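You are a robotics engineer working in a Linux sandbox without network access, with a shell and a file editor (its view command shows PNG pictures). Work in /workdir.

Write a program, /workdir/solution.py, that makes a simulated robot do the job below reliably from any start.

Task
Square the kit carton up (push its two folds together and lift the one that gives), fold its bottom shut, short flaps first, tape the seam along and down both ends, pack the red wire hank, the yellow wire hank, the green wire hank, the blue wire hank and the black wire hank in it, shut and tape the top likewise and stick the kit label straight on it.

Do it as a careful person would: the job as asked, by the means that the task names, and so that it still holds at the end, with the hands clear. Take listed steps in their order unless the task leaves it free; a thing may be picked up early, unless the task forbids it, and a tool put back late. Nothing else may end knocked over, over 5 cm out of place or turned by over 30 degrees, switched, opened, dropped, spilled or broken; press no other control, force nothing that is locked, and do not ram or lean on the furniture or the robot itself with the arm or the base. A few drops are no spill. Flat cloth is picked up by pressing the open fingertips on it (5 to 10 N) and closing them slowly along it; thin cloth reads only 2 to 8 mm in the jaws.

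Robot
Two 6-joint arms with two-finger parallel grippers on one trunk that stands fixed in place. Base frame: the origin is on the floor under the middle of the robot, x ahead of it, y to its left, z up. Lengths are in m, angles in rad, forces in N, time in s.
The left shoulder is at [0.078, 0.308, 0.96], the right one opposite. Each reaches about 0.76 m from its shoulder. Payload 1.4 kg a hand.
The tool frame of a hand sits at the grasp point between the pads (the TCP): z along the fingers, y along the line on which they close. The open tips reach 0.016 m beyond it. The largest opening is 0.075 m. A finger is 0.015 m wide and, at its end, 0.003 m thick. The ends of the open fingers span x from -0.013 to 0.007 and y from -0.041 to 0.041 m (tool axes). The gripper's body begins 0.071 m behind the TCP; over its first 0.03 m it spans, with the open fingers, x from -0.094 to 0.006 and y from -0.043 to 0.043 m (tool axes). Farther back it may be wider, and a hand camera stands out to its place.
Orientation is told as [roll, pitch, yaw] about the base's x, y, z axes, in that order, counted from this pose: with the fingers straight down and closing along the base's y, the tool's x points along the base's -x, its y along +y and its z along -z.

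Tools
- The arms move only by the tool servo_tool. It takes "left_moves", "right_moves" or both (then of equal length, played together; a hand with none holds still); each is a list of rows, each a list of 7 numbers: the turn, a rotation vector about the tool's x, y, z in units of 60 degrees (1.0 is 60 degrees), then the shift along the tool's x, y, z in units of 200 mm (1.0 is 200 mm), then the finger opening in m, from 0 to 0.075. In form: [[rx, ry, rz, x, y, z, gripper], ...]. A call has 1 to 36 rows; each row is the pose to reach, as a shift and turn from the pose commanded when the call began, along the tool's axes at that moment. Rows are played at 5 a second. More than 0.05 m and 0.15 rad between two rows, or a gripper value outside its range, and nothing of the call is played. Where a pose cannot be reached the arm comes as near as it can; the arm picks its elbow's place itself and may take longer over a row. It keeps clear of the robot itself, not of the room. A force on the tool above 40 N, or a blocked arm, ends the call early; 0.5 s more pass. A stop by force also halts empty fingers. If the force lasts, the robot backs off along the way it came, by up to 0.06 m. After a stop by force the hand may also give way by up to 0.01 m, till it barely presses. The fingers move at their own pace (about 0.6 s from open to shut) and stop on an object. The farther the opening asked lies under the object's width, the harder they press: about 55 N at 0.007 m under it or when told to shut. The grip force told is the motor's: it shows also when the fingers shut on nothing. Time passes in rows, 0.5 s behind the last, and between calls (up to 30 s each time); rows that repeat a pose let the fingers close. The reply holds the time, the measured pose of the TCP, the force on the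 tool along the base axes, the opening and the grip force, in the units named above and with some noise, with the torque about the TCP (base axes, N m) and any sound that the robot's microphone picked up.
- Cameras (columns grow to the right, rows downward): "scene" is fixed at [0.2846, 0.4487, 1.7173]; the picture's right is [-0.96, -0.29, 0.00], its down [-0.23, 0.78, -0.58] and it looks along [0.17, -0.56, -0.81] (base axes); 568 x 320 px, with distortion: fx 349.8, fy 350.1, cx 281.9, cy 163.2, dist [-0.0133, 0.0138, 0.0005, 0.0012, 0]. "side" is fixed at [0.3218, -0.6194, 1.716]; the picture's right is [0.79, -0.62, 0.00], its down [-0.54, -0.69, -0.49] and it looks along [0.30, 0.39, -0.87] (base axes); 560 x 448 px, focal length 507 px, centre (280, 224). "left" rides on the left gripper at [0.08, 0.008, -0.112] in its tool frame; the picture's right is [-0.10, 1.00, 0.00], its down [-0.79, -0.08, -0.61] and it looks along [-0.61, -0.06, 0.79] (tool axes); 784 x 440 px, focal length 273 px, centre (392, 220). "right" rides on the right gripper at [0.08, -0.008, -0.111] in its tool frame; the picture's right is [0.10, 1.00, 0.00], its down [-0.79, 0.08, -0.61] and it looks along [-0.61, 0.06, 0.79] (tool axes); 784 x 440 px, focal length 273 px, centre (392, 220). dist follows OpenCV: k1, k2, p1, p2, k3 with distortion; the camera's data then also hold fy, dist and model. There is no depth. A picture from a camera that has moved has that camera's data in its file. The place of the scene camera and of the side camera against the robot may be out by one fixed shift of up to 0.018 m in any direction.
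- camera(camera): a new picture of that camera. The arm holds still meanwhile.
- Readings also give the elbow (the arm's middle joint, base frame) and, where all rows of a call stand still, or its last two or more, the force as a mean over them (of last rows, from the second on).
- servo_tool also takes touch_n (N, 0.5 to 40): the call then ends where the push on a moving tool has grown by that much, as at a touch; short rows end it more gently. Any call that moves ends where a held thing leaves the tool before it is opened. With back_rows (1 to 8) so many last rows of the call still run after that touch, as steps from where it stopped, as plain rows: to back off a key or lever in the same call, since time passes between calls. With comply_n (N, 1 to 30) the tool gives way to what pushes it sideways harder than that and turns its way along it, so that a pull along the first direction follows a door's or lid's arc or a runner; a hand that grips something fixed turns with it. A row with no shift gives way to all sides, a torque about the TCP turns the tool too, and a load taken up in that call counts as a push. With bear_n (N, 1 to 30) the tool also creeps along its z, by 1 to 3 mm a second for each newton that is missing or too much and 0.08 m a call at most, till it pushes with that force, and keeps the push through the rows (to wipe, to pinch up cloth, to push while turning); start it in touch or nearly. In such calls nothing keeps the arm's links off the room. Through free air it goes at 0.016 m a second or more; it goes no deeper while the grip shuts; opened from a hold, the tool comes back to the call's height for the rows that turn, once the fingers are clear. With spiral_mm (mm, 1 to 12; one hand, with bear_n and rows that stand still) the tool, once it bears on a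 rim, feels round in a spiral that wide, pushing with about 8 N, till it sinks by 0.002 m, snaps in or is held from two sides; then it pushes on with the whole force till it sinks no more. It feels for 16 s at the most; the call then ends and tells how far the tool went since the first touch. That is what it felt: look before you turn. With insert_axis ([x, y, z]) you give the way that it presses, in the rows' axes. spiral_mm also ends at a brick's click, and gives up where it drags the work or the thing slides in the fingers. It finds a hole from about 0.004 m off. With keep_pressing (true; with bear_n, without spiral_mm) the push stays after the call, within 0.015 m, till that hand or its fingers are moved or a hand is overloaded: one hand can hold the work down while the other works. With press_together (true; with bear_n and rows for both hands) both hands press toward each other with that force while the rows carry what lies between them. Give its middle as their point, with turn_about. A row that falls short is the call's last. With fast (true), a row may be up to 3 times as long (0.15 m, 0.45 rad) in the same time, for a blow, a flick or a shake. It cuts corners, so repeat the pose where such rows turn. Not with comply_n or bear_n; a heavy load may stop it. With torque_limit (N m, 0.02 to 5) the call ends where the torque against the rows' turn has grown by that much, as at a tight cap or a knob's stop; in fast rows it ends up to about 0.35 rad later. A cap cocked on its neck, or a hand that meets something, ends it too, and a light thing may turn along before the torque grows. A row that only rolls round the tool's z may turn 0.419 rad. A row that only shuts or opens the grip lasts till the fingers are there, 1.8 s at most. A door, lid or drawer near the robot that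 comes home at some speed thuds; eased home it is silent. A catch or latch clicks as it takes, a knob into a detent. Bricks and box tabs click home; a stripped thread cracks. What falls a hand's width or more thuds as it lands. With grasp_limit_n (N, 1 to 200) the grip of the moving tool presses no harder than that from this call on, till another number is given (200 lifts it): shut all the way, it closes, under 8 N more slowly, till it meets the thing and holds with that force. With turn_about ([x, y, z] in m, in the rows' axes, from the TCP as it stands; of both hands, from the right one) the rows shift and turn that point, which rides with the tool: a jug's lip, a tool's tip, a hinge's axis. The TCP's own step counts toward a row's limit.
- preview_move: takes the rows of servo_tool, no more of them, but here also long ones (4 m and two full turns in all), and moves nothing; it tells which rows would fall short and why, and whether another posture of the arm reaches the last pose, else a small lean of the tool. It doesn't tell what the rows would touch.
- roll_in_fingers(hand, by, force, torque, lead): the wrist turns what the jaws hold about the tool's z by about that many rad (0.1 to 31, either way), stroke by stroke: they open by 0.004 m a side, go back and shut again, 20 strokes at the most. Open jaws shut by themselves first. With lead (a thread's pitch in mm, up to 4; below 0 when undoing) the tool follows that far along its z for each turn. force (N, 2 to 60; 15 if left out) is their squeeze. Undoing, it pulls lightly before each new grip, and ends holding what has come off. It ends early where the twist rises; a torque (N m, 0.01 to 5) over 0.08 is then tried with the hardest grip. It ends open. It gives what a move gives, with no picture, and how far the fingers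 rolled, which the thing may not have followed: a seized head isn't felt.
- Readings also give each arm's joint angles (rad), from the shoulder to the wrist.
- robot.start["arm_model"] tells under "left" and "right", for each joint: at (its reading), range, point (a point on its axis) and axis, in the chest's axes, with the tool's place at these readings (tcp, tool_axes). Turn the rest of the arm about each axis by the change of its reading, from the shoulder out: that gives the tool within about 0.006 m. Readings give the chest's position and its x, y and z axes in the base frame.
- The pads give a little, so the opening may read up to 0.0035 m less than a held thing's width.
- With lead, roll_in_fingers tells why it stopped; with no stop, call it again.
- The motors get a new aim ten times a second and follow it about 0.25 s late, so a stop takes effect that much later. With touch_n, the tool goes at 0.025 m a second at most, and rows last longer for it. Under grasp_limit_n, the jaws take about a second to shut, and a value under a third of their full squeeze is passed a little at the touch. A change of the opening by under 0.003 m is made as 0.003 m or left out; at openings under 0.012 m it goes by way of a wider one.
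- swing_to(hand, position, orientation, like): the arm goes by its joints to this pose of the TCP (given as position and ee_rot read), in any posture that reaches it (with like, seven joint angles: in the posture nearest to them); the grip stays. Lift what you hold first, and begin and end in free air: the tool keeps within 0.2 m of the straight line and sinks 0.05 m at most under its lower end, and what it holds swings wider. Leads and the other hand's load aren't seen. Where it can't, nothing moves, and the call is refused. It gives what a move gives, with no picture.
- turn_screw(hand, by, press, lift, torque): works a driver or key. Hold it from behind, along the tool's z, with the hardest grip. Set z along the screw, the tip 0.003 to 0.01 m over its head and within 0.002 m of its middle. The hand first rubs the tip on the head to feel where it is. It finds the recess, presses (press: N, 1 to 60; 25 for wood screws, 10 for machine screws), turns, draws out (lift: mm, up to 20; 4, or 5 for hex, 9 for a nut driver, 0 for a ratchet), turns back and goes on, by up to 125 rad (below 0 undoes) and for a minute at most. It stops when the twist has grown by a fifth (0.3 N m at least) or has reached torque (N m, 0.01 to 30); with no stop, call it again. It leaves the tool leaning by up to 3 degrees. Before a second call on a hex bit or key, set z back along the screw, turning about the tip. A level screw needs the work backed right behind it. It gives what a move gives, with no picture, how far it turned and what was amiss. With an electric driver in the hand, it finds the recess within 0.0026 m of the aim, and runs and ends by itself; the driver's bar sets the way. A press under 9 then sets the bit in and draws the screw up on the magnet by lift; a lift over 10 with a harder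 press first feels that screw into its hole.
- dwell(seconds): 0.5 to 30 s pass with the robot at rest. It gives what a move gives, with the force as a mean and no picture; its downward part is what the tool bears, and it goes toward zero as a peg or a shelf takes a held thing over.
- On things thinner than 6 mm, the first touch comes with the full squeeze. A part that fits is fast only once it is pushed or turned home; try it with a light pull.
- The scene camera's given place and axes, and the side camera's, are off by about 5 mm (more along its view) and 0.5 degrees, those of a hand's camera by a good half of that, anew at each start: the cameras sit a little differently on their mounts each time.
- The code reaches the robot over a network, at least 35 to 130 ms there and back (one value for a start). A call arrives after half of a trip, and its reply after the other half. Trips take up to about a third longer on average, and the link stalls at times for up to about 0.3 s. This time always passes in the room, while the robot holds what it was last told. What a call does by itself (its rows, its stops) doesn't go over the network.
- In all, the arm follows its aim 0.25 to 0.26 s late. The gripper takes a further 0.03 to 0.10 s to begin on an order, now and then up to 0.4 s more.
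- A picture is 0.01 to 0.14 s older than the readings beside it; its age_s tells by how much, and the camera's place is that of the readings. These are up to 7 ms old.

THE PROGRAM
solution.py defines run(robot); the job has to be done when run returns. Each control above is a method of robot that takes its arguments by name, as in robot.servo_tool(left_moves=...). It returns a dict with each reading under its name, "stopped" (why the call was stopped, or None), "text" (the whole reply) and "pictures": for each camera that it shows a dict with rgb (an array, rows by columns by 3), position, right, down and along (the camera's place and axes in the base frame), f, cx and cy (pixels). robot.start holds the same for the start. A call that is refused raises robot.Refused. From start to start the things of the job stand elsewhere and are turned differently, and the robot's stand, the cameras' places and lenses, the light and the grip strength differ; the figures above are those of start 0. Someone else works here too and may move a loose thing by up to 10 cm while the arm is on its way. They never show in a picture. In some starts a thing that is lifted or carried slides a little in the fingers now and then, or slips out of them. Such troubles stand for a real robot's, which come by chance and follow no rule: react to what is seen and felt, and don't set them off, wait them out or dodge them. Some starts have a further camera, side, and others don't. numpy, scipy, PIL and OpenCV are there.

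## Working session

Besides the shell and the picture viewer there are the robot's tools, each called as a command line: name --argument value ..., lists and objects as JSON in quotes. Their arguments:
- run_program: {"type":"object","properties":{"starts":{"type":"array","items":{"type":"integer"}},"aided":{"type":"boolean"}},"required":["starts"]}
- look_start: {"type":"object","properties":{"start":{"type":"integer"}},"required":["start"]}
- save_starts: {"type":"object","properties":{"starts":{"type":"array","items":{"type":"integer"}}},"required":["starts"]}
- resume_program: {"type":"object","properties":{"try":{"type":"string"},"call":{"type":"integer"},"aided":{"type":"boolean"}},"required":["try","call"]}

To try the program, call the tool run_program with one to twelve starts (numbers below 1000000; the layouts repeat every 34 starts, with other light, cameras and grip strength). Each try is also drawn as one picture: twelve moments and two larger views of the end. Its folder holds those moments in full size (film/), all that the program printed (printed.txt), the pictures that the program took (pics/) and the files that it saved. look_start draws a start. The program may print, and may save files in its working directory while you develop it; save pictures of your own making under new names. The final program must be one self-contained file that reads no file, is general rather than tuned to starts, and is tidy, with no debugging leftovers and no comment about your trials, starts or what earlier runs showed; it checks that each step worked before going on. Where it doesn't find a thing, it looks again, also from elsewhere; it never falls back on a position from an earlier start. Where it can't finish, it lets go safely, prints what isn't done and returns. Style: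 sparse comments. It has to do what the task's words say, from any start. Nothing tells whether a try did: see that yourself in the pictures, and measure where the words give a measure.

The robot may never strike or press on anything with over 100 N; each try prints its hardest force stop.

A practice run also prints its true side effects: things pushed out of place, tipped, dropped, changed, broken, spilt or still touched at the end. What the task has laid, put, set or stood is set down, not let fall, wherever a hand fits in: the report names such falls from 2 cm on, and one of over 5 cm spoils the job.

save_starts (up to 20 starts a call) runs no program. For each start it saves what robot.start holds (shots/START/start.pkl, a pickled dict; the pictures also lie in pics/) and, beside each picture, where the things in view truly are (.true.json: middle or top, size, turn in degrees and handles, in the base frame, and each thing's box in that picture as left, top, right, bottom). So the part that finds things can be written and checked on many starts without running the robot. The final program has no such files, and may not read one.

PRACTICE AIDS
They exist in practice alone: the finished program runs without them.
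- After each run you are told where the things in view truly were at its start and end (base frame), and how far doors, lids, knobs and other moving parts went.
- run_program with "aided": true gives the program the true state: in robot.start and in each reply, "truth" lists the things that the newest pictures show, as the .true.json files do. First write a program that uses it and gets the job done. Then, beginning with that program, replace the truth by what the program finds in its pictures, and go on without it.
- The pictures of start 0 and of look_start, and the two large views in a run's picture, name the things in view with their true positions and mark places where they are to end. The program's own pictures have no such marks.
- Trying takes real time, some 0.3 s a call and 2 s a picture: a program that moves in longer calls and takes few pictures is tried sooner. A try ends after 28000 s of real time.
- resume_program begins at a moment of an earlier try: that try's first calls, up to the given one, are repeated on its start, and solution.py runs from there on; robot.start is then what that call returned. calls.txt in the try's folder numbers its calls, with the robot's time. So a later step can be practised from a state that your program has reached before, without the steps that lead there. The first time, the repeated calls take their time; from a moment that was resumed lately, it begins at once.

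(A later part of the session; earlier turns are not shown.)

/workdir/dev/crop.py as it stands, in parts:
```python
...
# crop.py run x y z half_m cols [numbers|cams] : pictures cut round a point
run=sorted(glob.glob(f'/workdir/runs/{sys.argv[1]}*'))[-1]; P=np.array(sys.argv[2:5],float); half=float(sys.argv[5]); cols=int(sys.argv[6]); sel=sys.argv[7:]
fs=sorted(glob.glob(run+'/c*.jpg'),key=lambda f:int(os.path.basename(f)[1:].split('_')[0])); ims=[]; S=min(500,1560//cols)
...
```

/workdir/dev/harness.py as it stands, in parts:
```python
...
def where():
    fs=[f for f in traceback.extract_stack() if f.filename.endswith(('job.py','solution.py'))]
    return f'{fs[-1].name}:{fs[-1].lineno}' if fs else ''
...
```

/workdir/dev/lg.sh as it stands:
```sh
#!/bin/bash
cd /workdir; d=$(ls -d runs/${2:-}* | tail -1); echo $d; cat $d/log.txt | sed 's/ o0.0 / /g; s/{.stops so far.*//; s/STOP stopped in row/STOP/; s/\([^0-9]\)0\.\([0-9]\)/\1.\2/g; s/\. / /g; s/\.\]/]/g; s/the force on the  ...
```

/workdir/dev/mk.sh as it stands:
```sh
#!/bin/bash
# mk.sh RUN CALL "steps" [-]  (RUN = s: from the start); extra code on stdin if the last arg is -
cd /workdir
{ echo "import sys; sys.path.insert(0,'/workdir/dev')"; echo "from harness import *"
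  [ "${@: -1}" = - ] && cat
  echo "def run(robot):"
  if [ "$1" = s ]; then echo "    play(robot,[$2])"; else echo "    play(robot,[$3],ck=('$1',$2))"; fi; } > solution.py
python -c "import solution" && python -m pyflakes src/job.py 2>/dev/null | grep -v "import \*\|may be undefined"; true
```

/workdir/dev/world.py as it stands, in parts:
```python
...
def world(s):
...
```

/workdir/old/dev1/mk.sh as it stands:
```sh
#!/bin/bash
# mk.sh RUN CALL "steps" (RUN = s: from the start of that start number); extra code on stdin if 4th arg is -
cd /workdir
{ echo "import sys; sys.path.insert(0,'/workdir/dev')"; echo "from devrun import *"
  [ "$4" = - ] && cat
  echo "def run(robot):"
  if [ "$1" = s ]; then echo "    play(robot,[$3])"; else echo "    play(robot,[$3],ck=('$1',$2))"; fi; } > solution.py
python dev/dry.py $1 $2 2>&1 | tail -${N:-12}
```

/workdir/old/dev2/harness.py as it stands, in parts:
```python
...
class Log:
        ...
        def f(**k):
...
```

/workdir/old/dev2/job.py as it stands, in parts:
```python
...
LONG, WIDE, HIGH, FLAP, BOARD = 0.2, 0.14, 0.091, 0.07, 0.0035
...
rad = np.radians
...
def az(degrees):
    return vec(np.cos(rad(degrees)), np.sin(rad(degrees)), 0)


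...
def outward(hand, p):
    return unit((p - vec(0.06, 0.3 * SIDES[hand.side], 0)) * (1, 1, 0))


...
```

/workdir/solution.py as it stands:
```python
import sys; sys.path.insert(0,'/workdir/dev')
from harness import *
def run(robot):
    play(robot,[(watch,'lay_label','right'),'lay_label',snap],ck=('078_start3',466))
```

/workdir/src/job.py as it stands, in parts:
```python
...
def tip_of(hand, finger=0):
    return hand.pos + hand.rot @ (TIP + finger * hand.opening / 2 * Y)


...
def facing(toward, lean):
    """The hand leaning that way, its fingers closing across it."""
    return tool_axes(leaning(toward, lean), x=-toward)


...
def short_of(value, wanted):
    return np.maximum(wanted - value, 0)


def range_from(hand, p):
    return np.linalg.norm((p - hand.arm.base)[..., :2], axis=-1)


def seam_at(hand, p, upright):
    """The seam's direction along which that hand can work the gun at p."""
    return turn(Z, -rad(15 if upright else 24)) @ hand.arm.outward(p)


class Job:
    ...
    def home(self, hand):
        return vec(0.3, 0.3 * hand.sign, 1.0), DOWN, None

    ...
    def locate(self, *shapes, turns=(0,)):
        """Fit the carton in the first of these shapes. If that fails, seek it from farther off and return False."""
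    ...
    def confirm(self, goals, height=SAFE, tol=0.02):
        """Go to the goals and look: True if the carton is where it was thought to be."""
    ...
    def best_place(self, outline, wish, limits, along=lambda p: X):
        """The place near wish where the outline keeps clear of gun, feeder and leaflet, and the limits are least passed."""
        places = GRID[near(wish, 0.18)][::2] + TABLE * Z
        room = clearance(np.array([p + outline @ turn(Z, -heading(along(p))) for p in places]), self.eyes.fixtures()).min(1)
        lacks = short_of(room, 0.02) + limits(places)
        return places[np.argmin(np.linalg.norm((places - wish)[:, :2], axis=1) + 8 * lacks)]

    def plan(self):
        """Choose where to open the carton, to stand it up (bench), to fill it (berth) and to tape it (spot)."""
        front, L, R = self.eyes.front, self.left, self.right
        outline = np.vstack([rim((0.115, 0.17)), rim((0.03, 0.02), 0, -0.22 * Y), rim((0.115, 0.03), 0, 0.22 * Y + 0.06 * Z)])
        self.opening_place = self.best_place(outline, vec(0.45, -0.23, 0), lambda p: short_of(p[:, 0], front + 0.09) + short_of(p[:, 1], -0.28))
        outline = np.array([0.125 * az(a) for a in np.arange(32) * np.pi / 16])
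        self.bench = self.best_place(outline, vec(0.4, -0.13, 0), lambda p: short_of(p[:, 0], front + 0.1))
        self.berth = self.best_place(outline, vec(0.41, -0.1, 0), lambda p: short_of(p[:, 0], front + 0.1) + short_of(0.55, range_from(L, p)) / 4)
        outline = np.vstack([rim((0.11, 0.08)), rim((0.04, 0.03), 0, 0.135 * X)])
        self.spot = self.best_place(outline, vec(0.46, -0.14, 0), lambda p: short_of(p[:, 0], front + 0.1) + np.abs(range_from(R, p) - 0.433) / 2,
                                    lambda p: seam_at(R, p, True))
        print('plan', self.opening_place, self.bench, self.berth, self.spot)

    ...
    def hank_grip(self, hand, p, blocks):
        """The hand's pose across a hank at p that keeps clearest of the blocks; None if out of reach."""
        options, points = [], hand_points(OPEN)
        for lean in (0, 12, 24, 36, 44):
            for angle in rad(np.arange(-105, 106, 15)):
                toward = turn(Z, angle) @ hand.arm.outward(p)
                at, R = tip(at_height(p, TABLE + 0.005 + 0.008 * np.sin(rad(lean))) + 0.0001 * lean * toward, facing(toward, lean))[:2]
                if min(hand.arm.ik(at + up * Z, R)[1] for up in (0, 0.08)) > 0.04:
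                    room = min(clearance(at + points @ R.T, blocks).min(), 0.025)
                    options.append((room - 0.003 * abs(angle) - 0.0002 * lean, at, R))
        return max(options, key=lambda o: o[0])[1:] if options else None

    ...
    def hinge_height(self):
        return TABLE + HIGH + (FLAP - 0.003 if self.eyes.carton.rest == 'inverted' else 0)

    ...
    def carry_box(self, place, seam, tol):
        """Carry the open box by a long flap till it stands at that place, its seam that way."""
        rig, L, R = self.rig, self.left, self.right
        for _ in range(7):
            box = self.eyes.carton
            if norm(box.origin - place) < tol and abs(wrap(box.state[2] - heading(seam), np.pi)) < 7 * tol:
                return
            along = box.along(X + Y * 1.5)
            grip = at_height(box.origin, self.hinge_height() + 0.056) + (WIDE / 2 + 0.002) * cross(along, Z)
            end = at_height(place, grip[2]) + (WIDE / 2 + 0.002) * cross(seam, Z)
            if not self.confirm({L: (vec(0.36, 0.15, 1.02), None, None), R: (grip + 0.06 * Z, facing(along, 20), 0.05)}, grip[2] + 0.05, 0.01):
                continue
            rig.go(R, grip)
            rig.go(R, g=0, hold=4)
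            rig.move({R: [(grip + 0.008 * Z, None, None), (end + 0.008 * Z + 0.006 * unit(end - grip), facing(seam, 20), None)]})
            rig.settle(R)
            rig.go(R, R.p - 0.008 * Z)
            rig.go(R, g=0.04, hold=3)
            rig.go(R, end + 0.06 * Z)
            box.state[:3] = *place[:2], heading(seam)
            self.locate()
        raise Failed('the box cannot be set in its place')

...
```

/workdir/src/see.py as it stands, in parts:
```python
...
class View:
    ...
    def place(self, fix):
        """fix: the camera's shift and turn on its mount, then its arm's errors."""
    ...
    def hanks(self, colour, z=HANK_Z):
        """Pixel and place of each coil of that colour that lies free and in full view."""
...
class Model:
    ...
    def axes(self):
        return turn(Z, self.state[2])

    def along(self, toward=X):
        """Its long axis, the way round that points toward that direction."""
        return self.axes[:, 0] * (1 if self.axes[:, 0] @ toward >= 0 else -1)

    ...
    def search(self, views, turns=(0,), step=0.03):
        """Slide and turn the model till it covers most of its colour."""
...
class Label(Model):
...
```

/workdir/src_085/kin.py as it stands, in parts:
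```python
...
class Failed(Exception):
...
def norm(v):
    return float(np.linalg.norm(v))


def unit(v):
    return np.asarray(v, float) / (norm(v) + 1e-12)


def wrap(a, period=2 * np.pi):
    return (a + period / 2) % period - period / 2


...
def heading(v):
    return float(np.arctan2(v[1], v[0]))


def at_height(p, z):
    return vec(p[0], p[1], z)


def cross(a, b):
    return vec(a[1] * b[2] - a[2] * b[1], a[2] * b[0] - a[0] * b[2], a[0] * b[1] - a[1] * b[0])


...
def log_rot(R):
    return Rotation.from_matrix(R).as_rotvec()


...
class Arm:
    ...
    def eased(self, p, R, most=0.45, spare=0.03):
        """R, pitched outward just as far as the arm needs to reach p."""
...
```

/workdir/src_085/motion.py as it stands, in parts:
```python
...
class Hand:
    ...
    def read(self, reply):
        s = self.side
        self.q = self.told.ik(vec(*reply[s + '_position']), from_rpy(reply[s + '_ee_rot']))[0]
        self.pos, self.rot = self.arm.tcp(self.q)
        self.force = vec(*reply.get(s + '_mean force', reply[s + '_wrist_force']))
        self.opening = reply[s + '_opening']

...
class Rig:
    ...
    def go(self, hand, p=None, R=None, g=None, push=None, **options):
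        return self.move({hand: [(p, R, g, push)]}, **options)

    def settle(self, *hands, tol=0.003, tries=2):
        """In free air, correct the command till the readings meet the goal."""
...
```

```bash
cd /workdir; python - <<'E'
s=open('src/job.py').read()
s=s.replace('''        self.spot = self.best_place(outline, vec(0.46, -0.14, 0), lambda p: short_of(p[:, 0], front + 0.1) + np.abs(range_from(R, p) - 0.433) / 2,
                                    lambda p: seam_at(R, p, True))''','''        self.spot = self.best_place(outline, vec(0.46, -0.14, 0), along=lambda p: seam_at(R, p, True), limits=lambda p: (
            short_of(p[:, 0], front + 0.1) + short_of(-0.07, p[:, 1]) + np.abs(range_from(R, p) - 0.433) / 2))''')
open('src/job.py','w').write(s)
E
cd dev; cat > dry.py <<'E'
"""Ideal robot and eyes: reach of all steps in each layout."""
from world import *
import io,contextlib
ALL=['plan','clear_hanks','square_up','stand_up','fold_short','fold_long','seal','tip_over','set_upright','pack','fold_short','fold_long','seal','stick_label','finish']
def dry(s,steps=ALL):
    J=world(s); rig,E=J.rig,J.eyes; log=[]
    for h in rig.hands: h.p,h.R=J.home(h)[:2]; h.pos,h.rot=h.p,h.R
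    def play(plans,**k):
        for h in plans:
            h.q=h.goal; h.pos,h.rot=h.p,h.R; h.g=plans[h][-1][1]; w=where()
            h.opening=h.g or (.05 if any(n in w for n in('hank','put_in')) else .0217 if 'gun' in w else 0)
            if h.side=='left' and 'squeeze' in w:
                c,u=E.carton.origin,E.carton.axes[:,0]; h.pos=h.pos-u*max(0,(tip_of(h)-c)@u+.172)
        return True
    old=rig.move
    def move(paths,**k):
        w=where()
        for h,path in paths.items():
            p,R=h.p,h.R
            for b in path if k.get('step')!=.045 else path[-1:]:
                p,R=p if b[0] is None else b[0],R if b[1] is None else b[1]; Re=h.arm.eased(p,R)
                log.append((w,h.side,h.arm.ik(p,Re)[1],np.degrees(norm(log_rot(R.T@Re))),p))
        return old(paths,**k)
    rig.play,rig.move,rig.settle,rig.call=play,move,lambda *a,**k:None,lambda *a,**k:{}
    def see_carton(g,*a): E.carton=copy(g); return True
    E.see_carton=see_carton; E.see_hank=lambda *a:True; E.see_fixture=lambda *a:True; E.butt=lambda:0*X; E.look=lambda *a:[]
    E.borne_out=lambda *a:True; Label.search=Label.refine=lambda s,*a,**k:s
    def draw(hand,c,height,old=J.draw_in): old(hand,c,height); E.hanks[c]=E.hanks[c]-.08*hand.arm.outward(E.hanks[c])
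    J.draw_in=draw; err=''
    with contextlib.redirect_stdout(io.StringIO()):
        for st in steps:
            try: getattr(J,st)()
            except Failed as e: err=f'{st} {e} '+traceback.format_exc().split('job.py", line ')[-1].split('\n')[0]; break
    return J,log,err
if __name__=='__main__':
    for s in map(int,sys.argv[1:]) if sys.argv[1:] else range(34):
        J,log,err=dry(s); bad={}
        for w,h,m,e,p in log:
            if m<0 or e>12: k=w+h[0]; bad[k]=min(bad.get(k,(1,0)),(round(m*100),-round(e)))
        print(s,err,' '.join(f'{k}{v[0]}/{-v[1]}' for k,v in bad.items()))
E
time python dry.py
```

```text
0 fold_long the box cannot be set in its place 429, in carry_box 
1 fold_long the box cannot be set in its place 429, in carry_box stand_up:393r1/0
2 fold_long the box cannot be set in its place 429, in carry_box stand_up:393r1/0
3 fold_long the box cannot be set in its place 429, in carry_box 
4 fold_long the box cannot be set in its place 429, in carry_box stand_up:393r1/0
5 fold_long the box cannot be set in its place 429, in carry_box stand_up:393r1/0
6 fold_long the box cannot be set in its place 429, in carry_box stand_up:393r1/0
7 fold_long the box cannot be set in its place 429, in carry_box stand_up:393r1/0
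8 fold_long the box cannot be set in its place 429, in carry_box stand_up:393r1/0
9 fold_long the box cannot be set in its place 429, in carry_box stand_up:393r1/0
10 fold_long the box cannot be set in its place 429, in carry_box 
11 fold_long the box cannot be set in its place 429, in carry_box stand_up:393r1/0
12 fold_long the box cannot be set in its place 429, in carry_box stand_up:393r1/0
13 fold_long the box cannot be set in its place 429, in carry_box stand_up:393r1/0
14 fold_long the box cannot be set in its place 429, in carry_box stand_up:393r1/0
15 fold_long the box cannot be set in its place 429, in carry_box stand_up:393r1/0
16 fold_long the box cannot be set in its place 429, in carry_box stand_up:393r1/0
17 fold_long the box cannot be set in its place 429, in carry_box 
18 fold_long the box cannot be set in its place 429, in carry_box stand_up:393r1/0
19 fold_long the box cannot be set in its place 429, in carry_box stand_up:393r1/0
20 fold_long the box cannot be set in its place 429, in carry_box stand_up:393r1/0
21 fold_long the box cannot be set in its place 429, in carry_box stand_up:393r1/0
22 fold_long the box cannot be set in its place 429, in carry_box 
23 fold_long the box cannot be set in its place 429, in carry_box stand_up:393r1/0
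24 fold_long the box cannot be set in its place 429, in carry_box stand_up:393r1/0
25 fold_long the box cannot be set in its place 429, in carry_box stand_up:393r1/0
26 fold_long the box cannot be set in its place 429, in carry_box stand_up:393r1/0
27 fold_long the box cannot be set in its place 429, in carry_box stand_up:393r1/0
28 fold_long the box cannot be set in its place 429, in carry_box stand_up:393r1/0
29 fold_long the box cannot be set in its place 429, in carry_box stand_up:393r1/0
30 fold_long the box cannot be set in its place 429, in carry_box stand_up:393r1/0
31 fold_long the box cannot be set in its place 429, in carry_box stand_up:393r1/0
32 fold_long the box cannot be set in its place 429, in carry_box 
33 fold_long the box cannot be set in its place 429, in carry_box stand_up:393r1/0/workdir/src/job.py:263: RuntimeWarning: divide by zero encountered in scalar divide
  share = min(1, rad(50) / abs(turning)) if len(hands) > 1 else 0

real	1m14.938s
user	1m13.730s
sys	0m1.363s
```

```bash
cd /workdir; python - <<'E'
s=open('src/job.py').read()
a=s.index("        for _ in range(7):\n            box = self.eyes.carton"); b=s.index("        raise Failed('the box cannot be set in its place')")
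s=s[:a]+'''
        def on_flap(middle, along, up=0.0, g=None):
            return at_height(middle, self.hinge_height() + 0.056 + up) + (WIDE / 2 + 0.002) * cross(along, Z), facing(along, 20), g

        def as_found(*args):
            return on_flap(eyes.carton.origin, eyes.carton.along(seam + az(rad(70))), *args)
        for _ in range(7):
            way = place - eyes.carton.origin
            if norm(way) < tol and abs(wrap(eyes.carton.state[2] - heading(seam), np.pi)) < 7 * tol:
                return
            if not self.confirm({L: (vec(0.36, 0.15, 1.02), None, None), R: as_found(0.06, 0.05)}, self.hinge_height() + 0.11):
                continue
            rig.move({R: [as_found(0.04), as_found()]})
            rig.go(R, g=0, hold=4)
            rig.move({R: [as_found(0.008), on_flap(place + 0.005 * unit(way), seam, 0.008)]})
            rig.settle(R)
            rig.go(R, R.p - 0.008 * Z)
            rig.go(R, g=0.04, hold=3)
            rig.go(R, R.p + 0.06 * Z)
            eyes.carton.state[:3] = *place[:2], heading(seam)
            self.locate()
'''+s[b:]
s=s.replace('''its seam that way."""
        rig, L, R = self.rig, self.left, self.right''','''its seam that way."""
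        rig, eyes, L, R = self.rig, self.eyes, self.left, self.right''')
s=s.replace("share = min(1, rad(50) / abs(turning)) if","share = rad(50) / max(abs(turning), rad(50)) if")
open('src/job.py','w').write(s)
E
cd dev; nproc; (for g in "0 1 2 3 4 5 6 7 8" "9 10 11 12 13 14 15 16" "17 18 19 20 21 22 23 24" "25 26 27 28 29 30 31 32 33"; do python dry.py $g & done; wait) | sort -n
```

```text
2
0 pack the red hank cannot be put in 698, in pack fold_pair:446l1/0
1 pack the red hank cannot be put in 698, in pack stand_up:393r1/0
2 pack the red hank cannot be put in 698, in pack stand_up:393r1/0
3 pack the red hank cannot be put in 698, in pack 
4 pack the red hank cannot be put in 698, in pack stand_up:393r1/0
5 pack the red hank cannot be put in 698, in pack stand_up:393r1/0
6 pack the red hank cannot be put in 698, in pack stand_up:393r1/0
7 pack the red hank cannot be put in 698, in pack stand_up:393r1/0
8 pack the red hank cannot be put in 698, in pack stand_up:393r1/0
9 pack the red hank cannot be put in 698, in pack stand_up:393r1/0
10 pack the red hank cannot be put in 698, in pack fold_pair:446l1/0 fold_pair:454l1/0
11 pack the red hank cannot be put in 698, in pack stand_up:393r1/0
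12 pack the red hank cannot be put in 698, in pack stand_up:393r1/0
13 pack the red hank cannot be put in 698, in pack stand_up:393r1/0
14 pack the red hank cannot be put in 698, in pack stand_up:393r1/0
15 pack the red hank cannot be put in 698, in pack stand_up:393r1/0
16 pack the red hank cannot be put in 698, in pack stand_up:393r1/0
17 pack the red hank cannot be put in 698, in pack 
18 pack the red hank cannot be put in 698, in pack stand_up:393r1/0
19 pack the red hank cannot be put in 698, in pack stand_up:393r1/0
20 pack the red hank cannot be put in 698, in pack stand_up:393r1/0
21 pack the red hank cannot be put in 698, in pack stand_up:393r1/0
22 pack the red hank cannot be put in 698, in pack 
23 pack the red hank cannot be put in 698, in pack stand_up:393r1/0
24 pack the red hank cannot be put in 698, in pack stand_up:393r1/0
25 pack the red hank cannot be put in 698, in pack stand_up:393r1/0
26 pack the red hank cannot be put in 698, in pack stand_up:393r1/0
27 pack the red hank cannot be put in 698, in pack stand_up:393r1/0
28 pack the red hank cannot be put in 698, in pack stand_up:393r1/0
29 pack the red hank cannot be put in 698, in pack stand_up:393r1/0
30 pack the red hank cannot be put in 698, in pack stand_up:393r1/0
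31 pack the red hank cannot be put in 698, in pack stand_up:393r1/0
32 pack the red hank cannot be put in 698, in pack fold_pair:446l1/0 fold_pair:454l1/0
33 pack the red hank cannot be put in 698, in pack stand_up:393r1/0
```

```bash
cd /workdir/dev; python - <<'E'
s=open('dry.py').read()
s=s.replace("h.g=plans[h][-1][1]; w=where()\n            h.opening=h.g or","g0=h.g; h.g=plans[h][-1][1]; w=where()\n            if g0!=h.g: h.opening=h.g or")
s=s.replace("if m<0 or e>12:","if m<0 or e>16:")
open('dry.py','w').write(s)
E
(for g in "0 1 3 9 10 12 13 17" "18 20 21 22 25 26 29 32 33"; do python dry.py $g & done; wait) 2>&1 | sort -n
```

```text
0  fold_pair:446r1/0
1  
3  fold_pair:446r1/0
9  
10  fold_pair:446l1/0
12  
13  
17  put_in:676l1/0 put_in:680l1/0 fold_pair:446r1/25
18  
20  
21  
22  fold_pair:446r1/0
25  
26  
29  
32  fold_pair:446l1/0
33  
```

```bash
cd /workdir; cat >> dev/harness.py <<'E'
ALL=['survey',report,'plan','clear_hanks','square_up','stand_up','fold_short','fold_long','seal','tip_over','set_upright','pack','fold_short','fold_long','seal','stick_label','finish']
def rest(name,second=False):
    i=[k for k,n in enumerate(ALL) if n==name][-1 if second else 0]; return ALL[i:]
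E
cat > dev/sum.py <<'E'
import sys,glob,re
# sum.py RUN [v]: one line a step
for d in sorted(glob.glob(f'/workdir/runs/{sys.argv[1]}*')):
    try: L=open(d+'/log.txt').read().split('\n')
    except OSError: print(d,'no log'); continue
    o=d.split('/')[-1]+':'; fits=[]; t=0
    def flush():
        global o,fits
        if fits: o+=f' [{len(fits)}x s{min(f[0] for f in fits)} m{max(f[1] for f in fits)*100:.0f}]'
        fits=[]
    for l in L:
        m=re.match(r'#\d+ t(\d+)',l); t=m[1] if m else t
        if l.startswith('=='): flush(); o+=' '+l[3:] if l[3:] not in('report','plan','survey','finish') else ''
        elif l.startswith('CHECKP'): flush(); o+='@'+l.split()[1] if not o.endswith('@'+l.split()[1]) else ''
        elif l.startswith('Carton'):
            m=re.search(r'\] (\d+) \[(\S+) +(\S+?) *\]$',l); fits.append((int(m[1]),max(float(m[2]),float(m[3]))))
        elif l.startswith(('Gun','Label')): o+=' '+l[0]+re.search(r'\] (\d+ \[.*)$',l)[1].replace('0.','.')
        elif l.startswith(('cover','heard','skew','survey','Failed','kin.Failed','left','right')) or 'Error' in l: o+=' {'+re.sub(r' +',' ',l.split(' butt')[0]).replace('0.','.')+'}'
        elif 'STOP' in l: o+=' STOP'+l.split()[0]+':'+l.split()[2]
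        elif 'out of reach' in l: o+=' REACH'+l.split()[0]+':'+l.split()[2]+'('+(re.findall(r'row \d+: ([^;)]*)',l) or [''])[0][:40]+')'
        elif 'REFUSED' in l: o+=' REFUSED'+l.split()[0]
        elif l.startswith('#') and ('thud' in l or 'held' in l or 'left the' in l): o+=' !'+l.split()[0]+':'+l.split()[2]
    flush(); print(o,'t',t,'\n')
E
dev/mk.sh s "*ALL"
```

```text
(no output)
```

run_program --starts '[20,12,10,17]' --aided true

```text
start 20: the program ran to its end; ended at 582 s after 380 calls; force stops 0; side effects: none; picture: runs/086_start20/film.png
truly, at the start (base frame, m): kit carton middle [0.497, -0.132, 0.742], turned -83.0 degrees; wire hank middle [0.654, -0.028, 0.753], turned -131.0 degrees; kit carton inside top [0.458, -0.137, 0.813], turned -83.0 degrees; wire hank middle [0.385, 0.316, 0.753], turned -86.0 degrees; wire hank middle [0.45, 0.219, 0.753], turned 1.0 degrees; wire hank middle [0.305, -0.012, 0.753], turned -104.0 degrees; wire hank middle [0.444, 0.095, 0.753], turned 32.0 degrees; kit label middle [0.598, 0.134, 0.815], turned -96.0 degrees; kit carton left bottom flap middle [0.416, -0.112, 0.748], turned to 0.0 degrees (shut 90.0, open 0.0); kit carton front bottom flap middle [0.416, -0.142, 0.742], turned to 0.0 degrees (shut 90.0, open 0.0); kit carton back bottom flap middle [0.434, -0.281, 0.751], turned to 0.0 degrees (shut 90.0, open 0.0); kit carton left wall middle [0.493, -0.102, 0.748], turned to 2.0 degrees (shut 90.0, open 0.0); kit carton right bottom flap middle [0.442, -0.31, 0.744], turned to -0.0 degrees (shut 90.0, open 0.0); kit carton back wall middle [0.515, -0.27, 0.751], turned to 178.0 degrees (shut 90.0, open 0.0); kit carton right wall middle [0.518, -0.3, 0.744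], turned to 2.0 degrees (shut 90.0, open 0.0); kit carton left top flap middle [0.57, -0.092, 0.748], turned to 0.0 degrees (shut 90.0, open 0.0)
truly, at the end (base frame, m): kit carton middle [0.472, -0.171, 0.787], turned 12.0 degrees; wire hank middle [0.464, -0.203, 0.759], turned 156.0 degrees; wire hank middle [0.464, -0.275, 0.76], turned 13.0 degrees; wire hank middle [0.472, -0.236, 0.779], turned -53.0 degrees; kit label middle [0.598, 0.134, 0.815], turned -96.0 degrees; kit carton back top flap middle [0.494, -0.289, 0.86], turned to 41.2 degrees (shut 90.0, open 0.0); kit carton left top flap middle [0.42, -0.256, 0.831], turned to 87.7 degrees (shut 90.0, open 0.0); kit carton front top flap middle [0.473, -0.176, 0.868], turned to 7.5 degrees (shut 90.0, open 0.0); kit carton front bottom flap middle [0.479, -0.206, 0.742], turned to 90.1 degrees (shut 90.0, open 0.0); kit carton left bottom flap middle [0.42, -0.256, 0.745], turned to 89.8 degrees (shut 90.0, open 0.0); kit carton right top flap middle [0.55, -0.228, 0.832], turned to 84.6 degrees (shut 90.0, open 0.0); kit carton left wall middle [0.385, -0.263, 0.787], turned to 91.0 degrees (shut 90.0, open 0.0); kit carton back wall middle [0.499, -0.312, 0.787], turned to 89.0 degrees (shut 90.0, open 0.0); kit carton right wall middle [0.585, -0.221, 0.787], turned to 91.0 degrees (shut 90.0, open 0.0); kit carton right bottom flap middle [0.55, -0.228, 0.745], turned to 89.8 degrees (shut 90.0, open 0.0); red tape gun middle [0.461, -0.531, 0.769], turned 7.0 degrees
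truly, parts that move: kit carton left bottom flap turns from 90 (shut) to 0 (open) degrees: 0 at the start, 0 to 156.2 on the way, 89.8 at the end; kit carton front bottom flap turns from 90 (shut) to 0 (open) degrees: 0 at the start, -0.1 to 90.3 on the way, 90.1 at the end; kit carton back bottom flap turns from 90 (shut) to 0 (open) degrees: 0 at the start, -23.4 to 90.3 on the way, 90.1 at the end; kit carton left wall turns from 90 (shut) to 0 (open) degrees: 2 at the start, 2 to 100.6 on the way, 91 at the end; kit carton right bottom flap turns from 90 (shut) to 0 (open) degrees: -0 at the start, -0 to 151.8 on the way, 89.8 at the end; kit carton back wall turns from 90 (shut) to 0 (open) degrees: 178 at the start, 45 to 178 on the way, 89 at the end; kit carton right wall turns from 90 (shut) to 0 (open) degrees: 2 at the start, 2 to 135 on the way, 91 at the end; kit carton left top flap turns from 90 (shut) to 0 (open) degrees: 0 at the start, 0 to 153.2 on the way, 87.7 at the end
FAILED Failed('the long flaps are not shut')

start 12: the program ran to its end; ended at 485 s after 343 calls; force stops 0; side effects: none; picture: runs/086_start12/film.png
truly, at the start (base frame, m): kit carton middle [0.433, -0.204, 0.742], turned -101.0 degrees; wire hank middle [0.367, 0.141, 0.753], turned -102.0 degrees; kit carton inside top [0.394, -0.196, 0.813], turned -101.0 degrees; wire hank middle [0.243, 0.016, 0.753], turned 161.0 degrees; wire hank middle [0.245, 0.323, 0.753], turned -8.0 degrees; wire hank middle [0.393, -0.02, 0.753], turned -71.0 degrees; wire hank middle [0.26, 0.162, 0.753], turned -22.0 degrees; kit label middle [0.52, 0.205, 0.815], turned -124.0 degrees; kit carton left bottom flap middle [0.362, -0.16, 0.748], turned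 to 0.0 degrees (shut 90.0, open 0.0); kit carton front bottom flap middle [0.353, -0.189, 0.742], turned to 0.0 degrees (shut 90.0, open 0.0); kit carton left wall middle [0.438, -0.174, 0.748], turned to 2.0 degrees (shut 90.0, open 0.0); kit carton back bottom flap middle [0.327, -0.326, 0.751], turned to 0.0 degrees (shut 90.0, open 0.0); kit carton left top flap middle [0.514, -0.188, 0.748], turned to 0.0 degrees (shut 90.0, open 0.0); kit carton right bottom flap middle [0.325, -0.356, 0.744], turned to -0.0 degrees (shut 90.0, open 0.0); kit carton back wall middle [0.407, -0.341, 0.751], turned to 178.0 degrees (shut 90.0, open 0.0); kit carton front top flap middle [0.512, -0.219, 0.742], turned to 0.0 degrees (shut 90.0, open 0.0)
truly, at the end (base frame, m): kit carton middle [0.465, -0.052, 0.787], turned -51.0 degrees; wire hank middle [0.422, -0.056, 0.76], turned -156.0 degrees; wire hank middle [0.243, 0.016, 0.753], turned 161.0 degrees; wire hank middle [0.245, 0.323, 0.753], turned -8.0 degrees; wire hank middle [0.335, 0.045, 0.753], turned -70.0 degrees; wire hank middle [0.26, 0.162, 0.753], turned -22.0 degrees; kit label middle [0.52, 0.205, 0.815], turned -124.0 degrees; kit carton left top flap middle [0.346, -0.02, 0.865], turned to 0.2 degrees (shut 90.0, open 0.0); kit carton left wall middle [0.346, -0.02, 0.787], turned to 88.6 degrees (shut 90.0, open 0.0); kit carton back top flap middle [0.357, -0.145, 0.869], turned to 0.9 degrees (shut 90.0, open 0.0); kit carton back wall middle [0.356, -0.145, 0.787], turned to 91.4 degrees (shut 90.0, open 0.0); kit carton back bottom flap middle [0.384, -0.123, 0.742], turned to 90.2 degrees (shut 90.0, open 0.0); kit carton front top flap middle [0.465, -0.052, 0.869], turned to 0.6 degrees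 (shut 90.0, open 0.0); kit carton right bottom flap middle [0.452, -0.15, 0.746], turned to 90.0 degrees (shut 90.0, open 0.0); kit carton right top flap middle [0.477, -0.179, 0.865], turned to -3.4 degrees (shut 90.0, open 0.0); kit carton right wall middle [0.475, -0.177, 0.787], turned to 88.6 degrees (shut 90.0, open 0.0)
truly, parts that move: kit carton left bottom flap turns from 90 (shut) to 0 (open) degrees: 0 at the start, 0 to 159.1 on the way, 90 at the end; kit carton front bottom flap turns from 90 (shut) to 0 (open) degrees: 0 at the start, 0 to 90.4 on the way, 90.3 at the end; kit carton left wall turns from 90 (shut) to 0 (open) degrees: 2 at the start, 2 to 99.9 on the way, 88.6 at the end; kit carton back bottom flap turns from 90 (shut) to 0 (open) degrees: 0 at the start, -20.4 to 90.5 on the way, 90.2 at the end; kit carton left top flap turns from 90 (shut) to 0 (open) degrees: 0 at the start, 0 to 0.2 on the way, 0.2 at the end; kit carton right bottom flap turns from 90 (shut) to 0 (open) degrees: -0 at the start, -0 to 152.7 on the way, 90 at the end; kit carton back wall turns from 90 (shut) to 0 (open) degrees: 178 at the start, 45 to 178 on the way, 91.4 at the end; kit carton front top flap turns from 90 (shut) to 0 (open) degrees: 0 at the start, -1 to 1 on the way, 0.6 at the end
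FAILED Failed('the yellow hank cannot be gripped')

start 10: the program ran to its end; ended at 506 s after 431 calls; force stops 0; side effects: none; picture: runs/086_start10/film.png
truly, at the start (base frame, m): kit carton middle [0.334, -0.246, 0.742], turned -5.0 degrees; wire hank middle [0.324, -0.028, 0.753], turned 53.0 degrees; kit carton inside top [0.331, -0.286, 0.813], turned -5.0 degrees; wire hank middle [0.289, 0.094, 0.753], turned 92.0 degrees; wire hank middle [0.431, 0.225, 0.753], turned 66.0 degrees; wire hank middle [0.425, -0.06, 0.753], turned -174.0 degrees; wire hank middle [0.523, 0.05, 0.753], turned -174.0 degrees; kit label middle [0.508, -0.068, 0.815], turned -99.0 degrees; kit carton left top flap middle [0.31, -0.167, 0.748], turned to 0.0 degrees (shut 90.0, open 0.0); kit carton front top flap middle [0.341, -0.165, 0.742], turned to 0.0 degrees (shut 90.0, open 0.0); kit carton left wall middle [0.304, -0.244, 0.748], turned to 2.0 degrees (shut 90.0, open 0.0); kit carton left bottom flap middle [0.298, -0.321, 0.748], turned to 0.0 degrees (shut 90.0, open 0.0); kit carton back top flap middle [0.48, -0.177, 0.751], turned to 0.0 degrees (shut 90.0, open 0.0); kit carton back wall middle [0.473, -0.258, 0.751], turned to 178.0 degrees (shut 90.0, open 0.0); kit carton front bottom flap middle [0.327, -0.328, 0.742], turned to 0.0 degrees (shut 90.0, open 0.0); kit carton back bottom flap middle [0.467, -0.339, 0.751], turned to 0.0 degrees (shut 90.0, open 0.0)
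truly, at the end (base frame, m): kit carton middle [0.429, -0.104, 0.742], turned -54.0 degrees; wire hank middle [0.331, 0.008, 0.753], turned 58.0 degrees; kit carton inside top [0.397, -0.127, 0.813], turned -54.0 degrees; wire hank middle [0.289, 0.094, 0.753], turned 92.0 degrees; wire hank middle [0.431, 0.225, 0.753], turned 66.0 degrees; wire hank middle [0.256, -0.03, 0.753], turned 81.0 degrees; wire hank middle [0.439, 0.109, 0.753], turned -131.0 degrees; kit label middle [0.606, -0.014, 0.815], turned -112.0 degrees; kit carton back bottom flap middle [0.445, -0.265, 0.75], turned to 0.3 degrees (shut 90.0, open 0.0); kit carton left top flap middle [0.475, -0.034, 0.748], turned to 0.4 degrees (shut 90.0, open 0.0); kit carton left wall middle [0.412, -0.079, 0.748], turned to 2.0 degrees (shut 90.0, open 0.0); kit carton front bottom flap middle [0.363, -0.151, 0.742], turned to 0.2 degrees (shut 90.0, open 0.0); kit carton left bottom flap middle [0.349, -0.124, 0.748], turned to 0.0 degrees (shut 90.0, open 0.0); kit carton front top flap middle [0.495, -0.056, 0.742], turned to 0.0 degrees (shut 90.0, open 0.0); kit carton back wall middle [0.511, -0.217, 0.751], turned to 178.0 degrees (shut 90.0, open 0.0); label feeder middle [0.62, -0.037, 0.777], turned -93.0 degrees
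truly, parts that move: kit carton left top flap turns from 90 (shut) to 0 (open) degrees: 0 at the start, -0.3 to 0.5 on the way, 0.4 at the end; kit carton front top flap turns from 90 (shut) to 0 (open) degrees: 0 at the start, -0.1 to 0.7 on the way, 0 at the end; kit carton left wall turns from 90 (shut) to 0 (open) degrees: 2 at the start, 2 to 2 on the way, 2 at the end; kit carton left bottom flap turns from 90 (shut) to 0 (open) degrees: 0 at the start, 0 to 0.1 on the way, 0 at the end; kit carton back top flap turns from 90 (shut) to 0 (open) degrees: 0 at the start, -1.2 to 0.4 on the way, 0 at the end; kit carton back wall turns from 90 (shut) to 0 (open) degrees: 178 at the start, 178 to 178 on the way, 178 at the end; kit carton front bottom flap turns from 90 (shut) to 0 (open) degrees: 0 at the start, 0 to 0.2 on the way, 0.2 at the end; kit carton back bottom flap turns from 90 (shut) to 0 (open) degrees: 0 at the start, 0 to 0.6 on the way, 0.3 at the end
/workdir/src/see.py:152: RuntimeWarning: Mean of empty slice.
  free = lit.mean() > 0.8 if self.close else lit.mean() > 0.93 and self.sample(self.masks['bare'], ring).mean() > 0.5
  ret = ret.dtype.type(ret / rcount)
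FAILED Failed('the carton does not open')

start 17: the program ran to its end; ended at 762 s after 535 calls; force stops 0; side effects: none; picture: runs/086_start17/film.png
truly, at the start (base frame, m): kit carton middle [0.496, -0.238, 0.742], turned -96.0 degrees; wire hank middle [0.415, 0.016, 0.753], turned -38.0 degrees; kit carton inside top [0.456, -0.234, 0.813], turned -96.0 degrees; wire hank middle [0.547, 0.068, 0.753], turned 117.0 degrees; wire hank middle [0.573, 0.193, 0.753], turned 134.0 degrees; wire hank middle [0.406, -0.084, 0.753], turned 91.0 degrees; wire hank middle [0.514, -0.045, 0.753], turned 134.0 degrees; kit label middle [0.702, 0.046, 0.815], turned -111.0 degrees; kit carton left bottom flap middle [0.422, -0.2, 0.748], turned to 0.0 degrees (shut 90.0, open 0.0); kit carton front bottom flap middle [0.415, -0.229, 0.742], turned to 0.0 degrees (shut 90.0, open 0.0); kit carton left wall middle [0.499, -0.208, 0.748], turned to 2.0 degrees (shut 90.0, open 0.0); kit carton back bottom flap middle [0.4, -0.368, 0.751], turned to 0.0 degrees (shut 90.0, open 0.0); tote middle [0.568, 0.597, 0.782], turned -90.0 degrees; kit carton back wall middle [0.481, -0.377, 0.751], turned to 178.0 degrees (shut 90.0, open 0.0); kit carton left top flap middle [0.576, -0.216, 0.748], turned to 0.0 degrees (shut 90.0, open 0.0); kit carton front top flap middle [0.576, -0.246, 0.742], turned to 0.0 degrees (shut 90.0, open 0.0)
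truly, at the end (base frame, m): kit carton middle [0.443, -0.071, 0.787], turned 5.0 degrees; kit label middle [0.454, -0.175, 0.835], turned -84.0 degrees; kit carton left top flap middle [0.385, -0.148, 0.829], turned to 89.9 degrees (shut 90.0, open 0.0); kit carton back top flap middle [0.455, -0.178, 0.833], turned to 90.2 degrees (shut 90.0, open 0.0); kit carton left wall middle [0.349, -0.152, 0.787], turned to 89.2 degrees (shut 90.0, open 0.0); kit carton back wall middle [0.458, -0.214, 0.787], turned to 90.8 degrees (shut 90.0, open 0.0); kit carton front top flap middle [0.447, -0.107, 0.833], turned to 90.1 degrees (shut 90.0, open 0.0); kit carton right top flap middle [0.517, -0.137, 0.829], turned to 90.5 degrees (shut 90.0, open 0.0); kit carton front bottom flap middle [0.447, -0.107, 0.742], turned to 90.0 degrees (shut 90.0, open 0.0); kit carton right wall middle [0.552, -0.133, 0.787], turned to 89.2 degrees (shut 90.0, open 0.0)
truly, parts that move: kit carton left bottom flap turns from 90 (shut) to 0 (open) degrees: 0 at the start, 0 to 154.7 on the way, 89.9 at the end; kit carton front bottom flap turns from 90 (shut) to 0 (open) degrees: 0 at the start, -1.2 to 90.4 on the way, 90 at the end; kit carton left wall turns from 90 (shut) to 0 (open) degrees: 2 at the start, 2 to 98.4 on the way, 89.2 at the end; kit carton back bottom flap turns from 90 (shut) to 0 (open) degrees: 0 at the start, -22.1 to 90.4 on the way, 90 at the end; kit carton back wall turns from 90 (shut) to 0 (open) degrees: 178 at the start, 45 to 178 on the way, 90.8 at the end; kit carton left top flap turns from 90 (shut) to 0 (open) degrees: 0 at the start, 0 to 146.2 on the way, 89.9 at the end; kit carton front top flap turns from 90 (shut) to 0 (open) degrees: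 0 at the start, -1.5 to 90.4 on the way, 90.1 at the end; kit carton back top flap turns from 90 (shut) to 0 (open) degrees: 0 at the start, -2.4 to 90.4 on the way, 90.2 at the end
```

```bash
cd /workdir; python dev/sum.py 086
```

```text
086_start10: {survey .746}@18 clear_hanks@69 square_up REACH#77:slide_flat:275(the arm would meet the robot's body) REACH#81:slide_flat:277(the arm would meet the robot's body) REACH#95:slide_flat:275(the arm would meet the robot's body) REACH#99:slide_flat:277(the arm would meet the robot's body) STOP#114:slide_flat:276 REACH#127:slide_flat:275(the arm would meet the robot's body) REACH#131:slide_flat:277(the arm would meet the robot's body) {kin.Failed: the carton does not open} [50x s208 m10] t 505 

086_start12: {survey .751}@18 clear_hanks@36 square_up STOP#64:squeeze_open:333 [3x s179 m6]@79 stand_up [3x s128 m7]@100 fold_short [1x s148 m3]@115 fold_long [4x s96 m9]@149 seal G56 [.04 .19] {heard 1} {cover [1. .29 1. ]} [1x s194 m3]@198 tip_over [2x s123 m9]@213 set_upright [2x s164 m12]@229 pack REACH#251:take_hank:199(the arm would meet the robot's body) REACH#253:take_hank:201(the arm would meet the robot's body) REACH#263:take_hank:199(the arm would meet the robot's body) REACH#265:take_hank:201(the arm would meet the robot's body) REACH#275:take_hank:199(the arm would meet the robot's body) REACH#277:take_hank:201(the arm would meet the robot's body) REACH#287:take_hank:199(the arm would meet the robot's body) REACH#290:take_hank:201(the arm would meet the robot's body) REACH#300:take_hank:199(the arm would meet the robot's body) REACH#302:take_hank:201(the arm would meet the robot's body) REACH#312:take_hank:199(the arm would meet the robot's body) REACH#314:take_hank:201(the arm would meet the robot's body) REACH#324:take_hank:199(the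 arm would meet the robot's body) REACH#326:take_hank:201(the arm would meet the robot's body) REACH#336:take_hank:199(the arm would meet the robot's body) REACH#338:take_hank:201(the arm would meet the robot's body) {kin.Failed: the yellow hank cannot be gripped} [1x s178 m1] t 484 

086_start17: {survey .854}@18 clear_hanks@82 square_up STOP#110:squeeze_open:333 [3x s164 m6]@124 stand_up [3x s124 m4]@146 fold_short [1x s124 m7]@161 fold_long [4x s83 m7]@195 seal G36 [.2  .19] G46 [.05 .15] G40 [.07 .24] {heard 1} {cover [1. .14 1. ]} [1x s138 m6]@258 tip_over [2x s122 m9]@274 set_upright [2x s89 m12]@291 pack [5x s111 m8]@384 fold_short [1x s114 m5]@398 fold_long [4x s86 m8]@431 seal G44 [.04 .17] {heard 2} {cover [1. . .14]} [1x s136 m7]@481 stick_label L48 [.07 .01] {right (1, 15) 15.0} L38 [.07 .05] L65 [.13 .  ] L64 [.13 .  ] {skew .355} [4x s143 m13]@534@535 t 761 

086_start20: {survey .751}@18 clear_hanks@53 square_up STOP#81:squeeze_open:333 [3x s176 m11]@95 stand_up [3x s130 m8]@116 fold_short [1x s144 m11]@129 fold_long [4x s86 m10]@164 seal G44 [.04 .14] {heard 1} {cover [1. . .]} [1x s152 m5]@211 tip_over [2x s62 m17]@226 set_upright [2x s129 m9]@242 pack [5x s100 m7]@333 fold_short [1x s117 m11]@347 fold_long {kin.Failed: the long flaps are not shut} [4x s68 m25] t 581 
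```

```bash
cd /workdir/runs; for d in 086*; do echo $d $(stat -c %y $d/c0*.jpg | sort | head -1 | cut -c12-19) $(stat -c %y $d/log.txt | cut -c12-19) $(ls $d/c*.jpg | wc -l); done; head -5 086_start17/calls.txt; tail -3 086_start17/calls.txt; cd ..; grep -n "snap" runs/086_start*/log.txt | cut -c1-220; grep -h "^butt\|^heard\|moved" runs/086_start17/log.txt runs/086_start20/log.txt | tr '\n' ';'
```

```text
086_start10 14:20:53 14:40:54 218
086_start12 14:20:54 14:38:14 111
086_start17 14:20:55 14:49:12 197
086_start20 14:20:53 14:42:11 137
1 3.5 s servo_tool
2 3.5 s camera
3 3.6 s camera
4 6.2 s servo_tool
5 6.2 s camera
533 758.6 s camera
534 758.6 s camera
535 761.7 s servo_tool
runs/086_start12/log.txt:230:#179 t270.9 roll:543  R[0.241 -0.109 1.02 ] F[-11. 3. -10.] o0.0218 e[-1 1 2][0 -1 0] {'heard': 'snap'}
runs/086_start17/log.txt:298:#238 t327.8 roll:543  R[0.257 -0.122 1.023] F[-11. 4. -8.] o0.0218 e[-2 3 5][1 -1 1] {'heard': 'snap'}  | C[0.47, -0.06, 0.856] yaw-180.0 tilt90
runs/086_start17/log.txt:569:#462 t664.6 roll:543  R[0.259 -0.166 0.953] F[-14. 1. -5.] o0.0218 e[-2 1 3][2 0 1] {'heard': 'snap, rip, snap'}
runs/086_start20/log.txt:246:#193 t293.3 roll:543  R[0.243 -0.132 1.02 ] F[-10. 5. -10.] o0.0217 e[-4 3 2][1 0 1] {'heard': 'snap'}
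hank moved [0.001 0.    0.   ];hank moved [0.001 0.    0.   ];hank moved [ 0.001 -0.002  0.003];hank moved [ 0.001 -0.     0.001];gun moved [ 0.002 -0.001 -0.198];gun moved [-0.001 -0.     0.206];gun moved [-0.003 -0.002 -0.05 ];butt [136.   413.   145.42] [137.    414.    144.069];butt [132.    416.    142.338];heard 1 butt [135.    418.    144.976];hank moved [ 0.003 -0.003  0.   ];hank moved [0.003 0.01  0.001];hank moved [ 0.004 -0.     0.   ];hank moved [ 0.003 -0.     0.   ];hank moved [ 0.003 -0.001  0.   ];gun moved [ 0.003 -0.002  0.013];butt [135.    423.    151.165] [137.   421.   149.73];butt [130.    421.    145.293];heard 2 butt [135.    420.    150.675];label moved [ 0.003 -0.003 -0.01 ];hank moved [ 0.003 -0.     0.001];hank moved [ 0.003 -0.002  0.003];gun moved [ 0.003 -0.     0.007];butt [126.    422.    160.842] [127.    422.    159.812];butt [124.    425.    160.546];heard 1 butt [122.    422.    159.374];hank moved [0.001 0.003 0.   ];hank moved [ 0.001  0.002 -0.   ];hank moved [ 0.002 -0.     0.001];hank moved [ 0.003 -0.002  0.   ];hank moved [0.002 0.    0.003];
```

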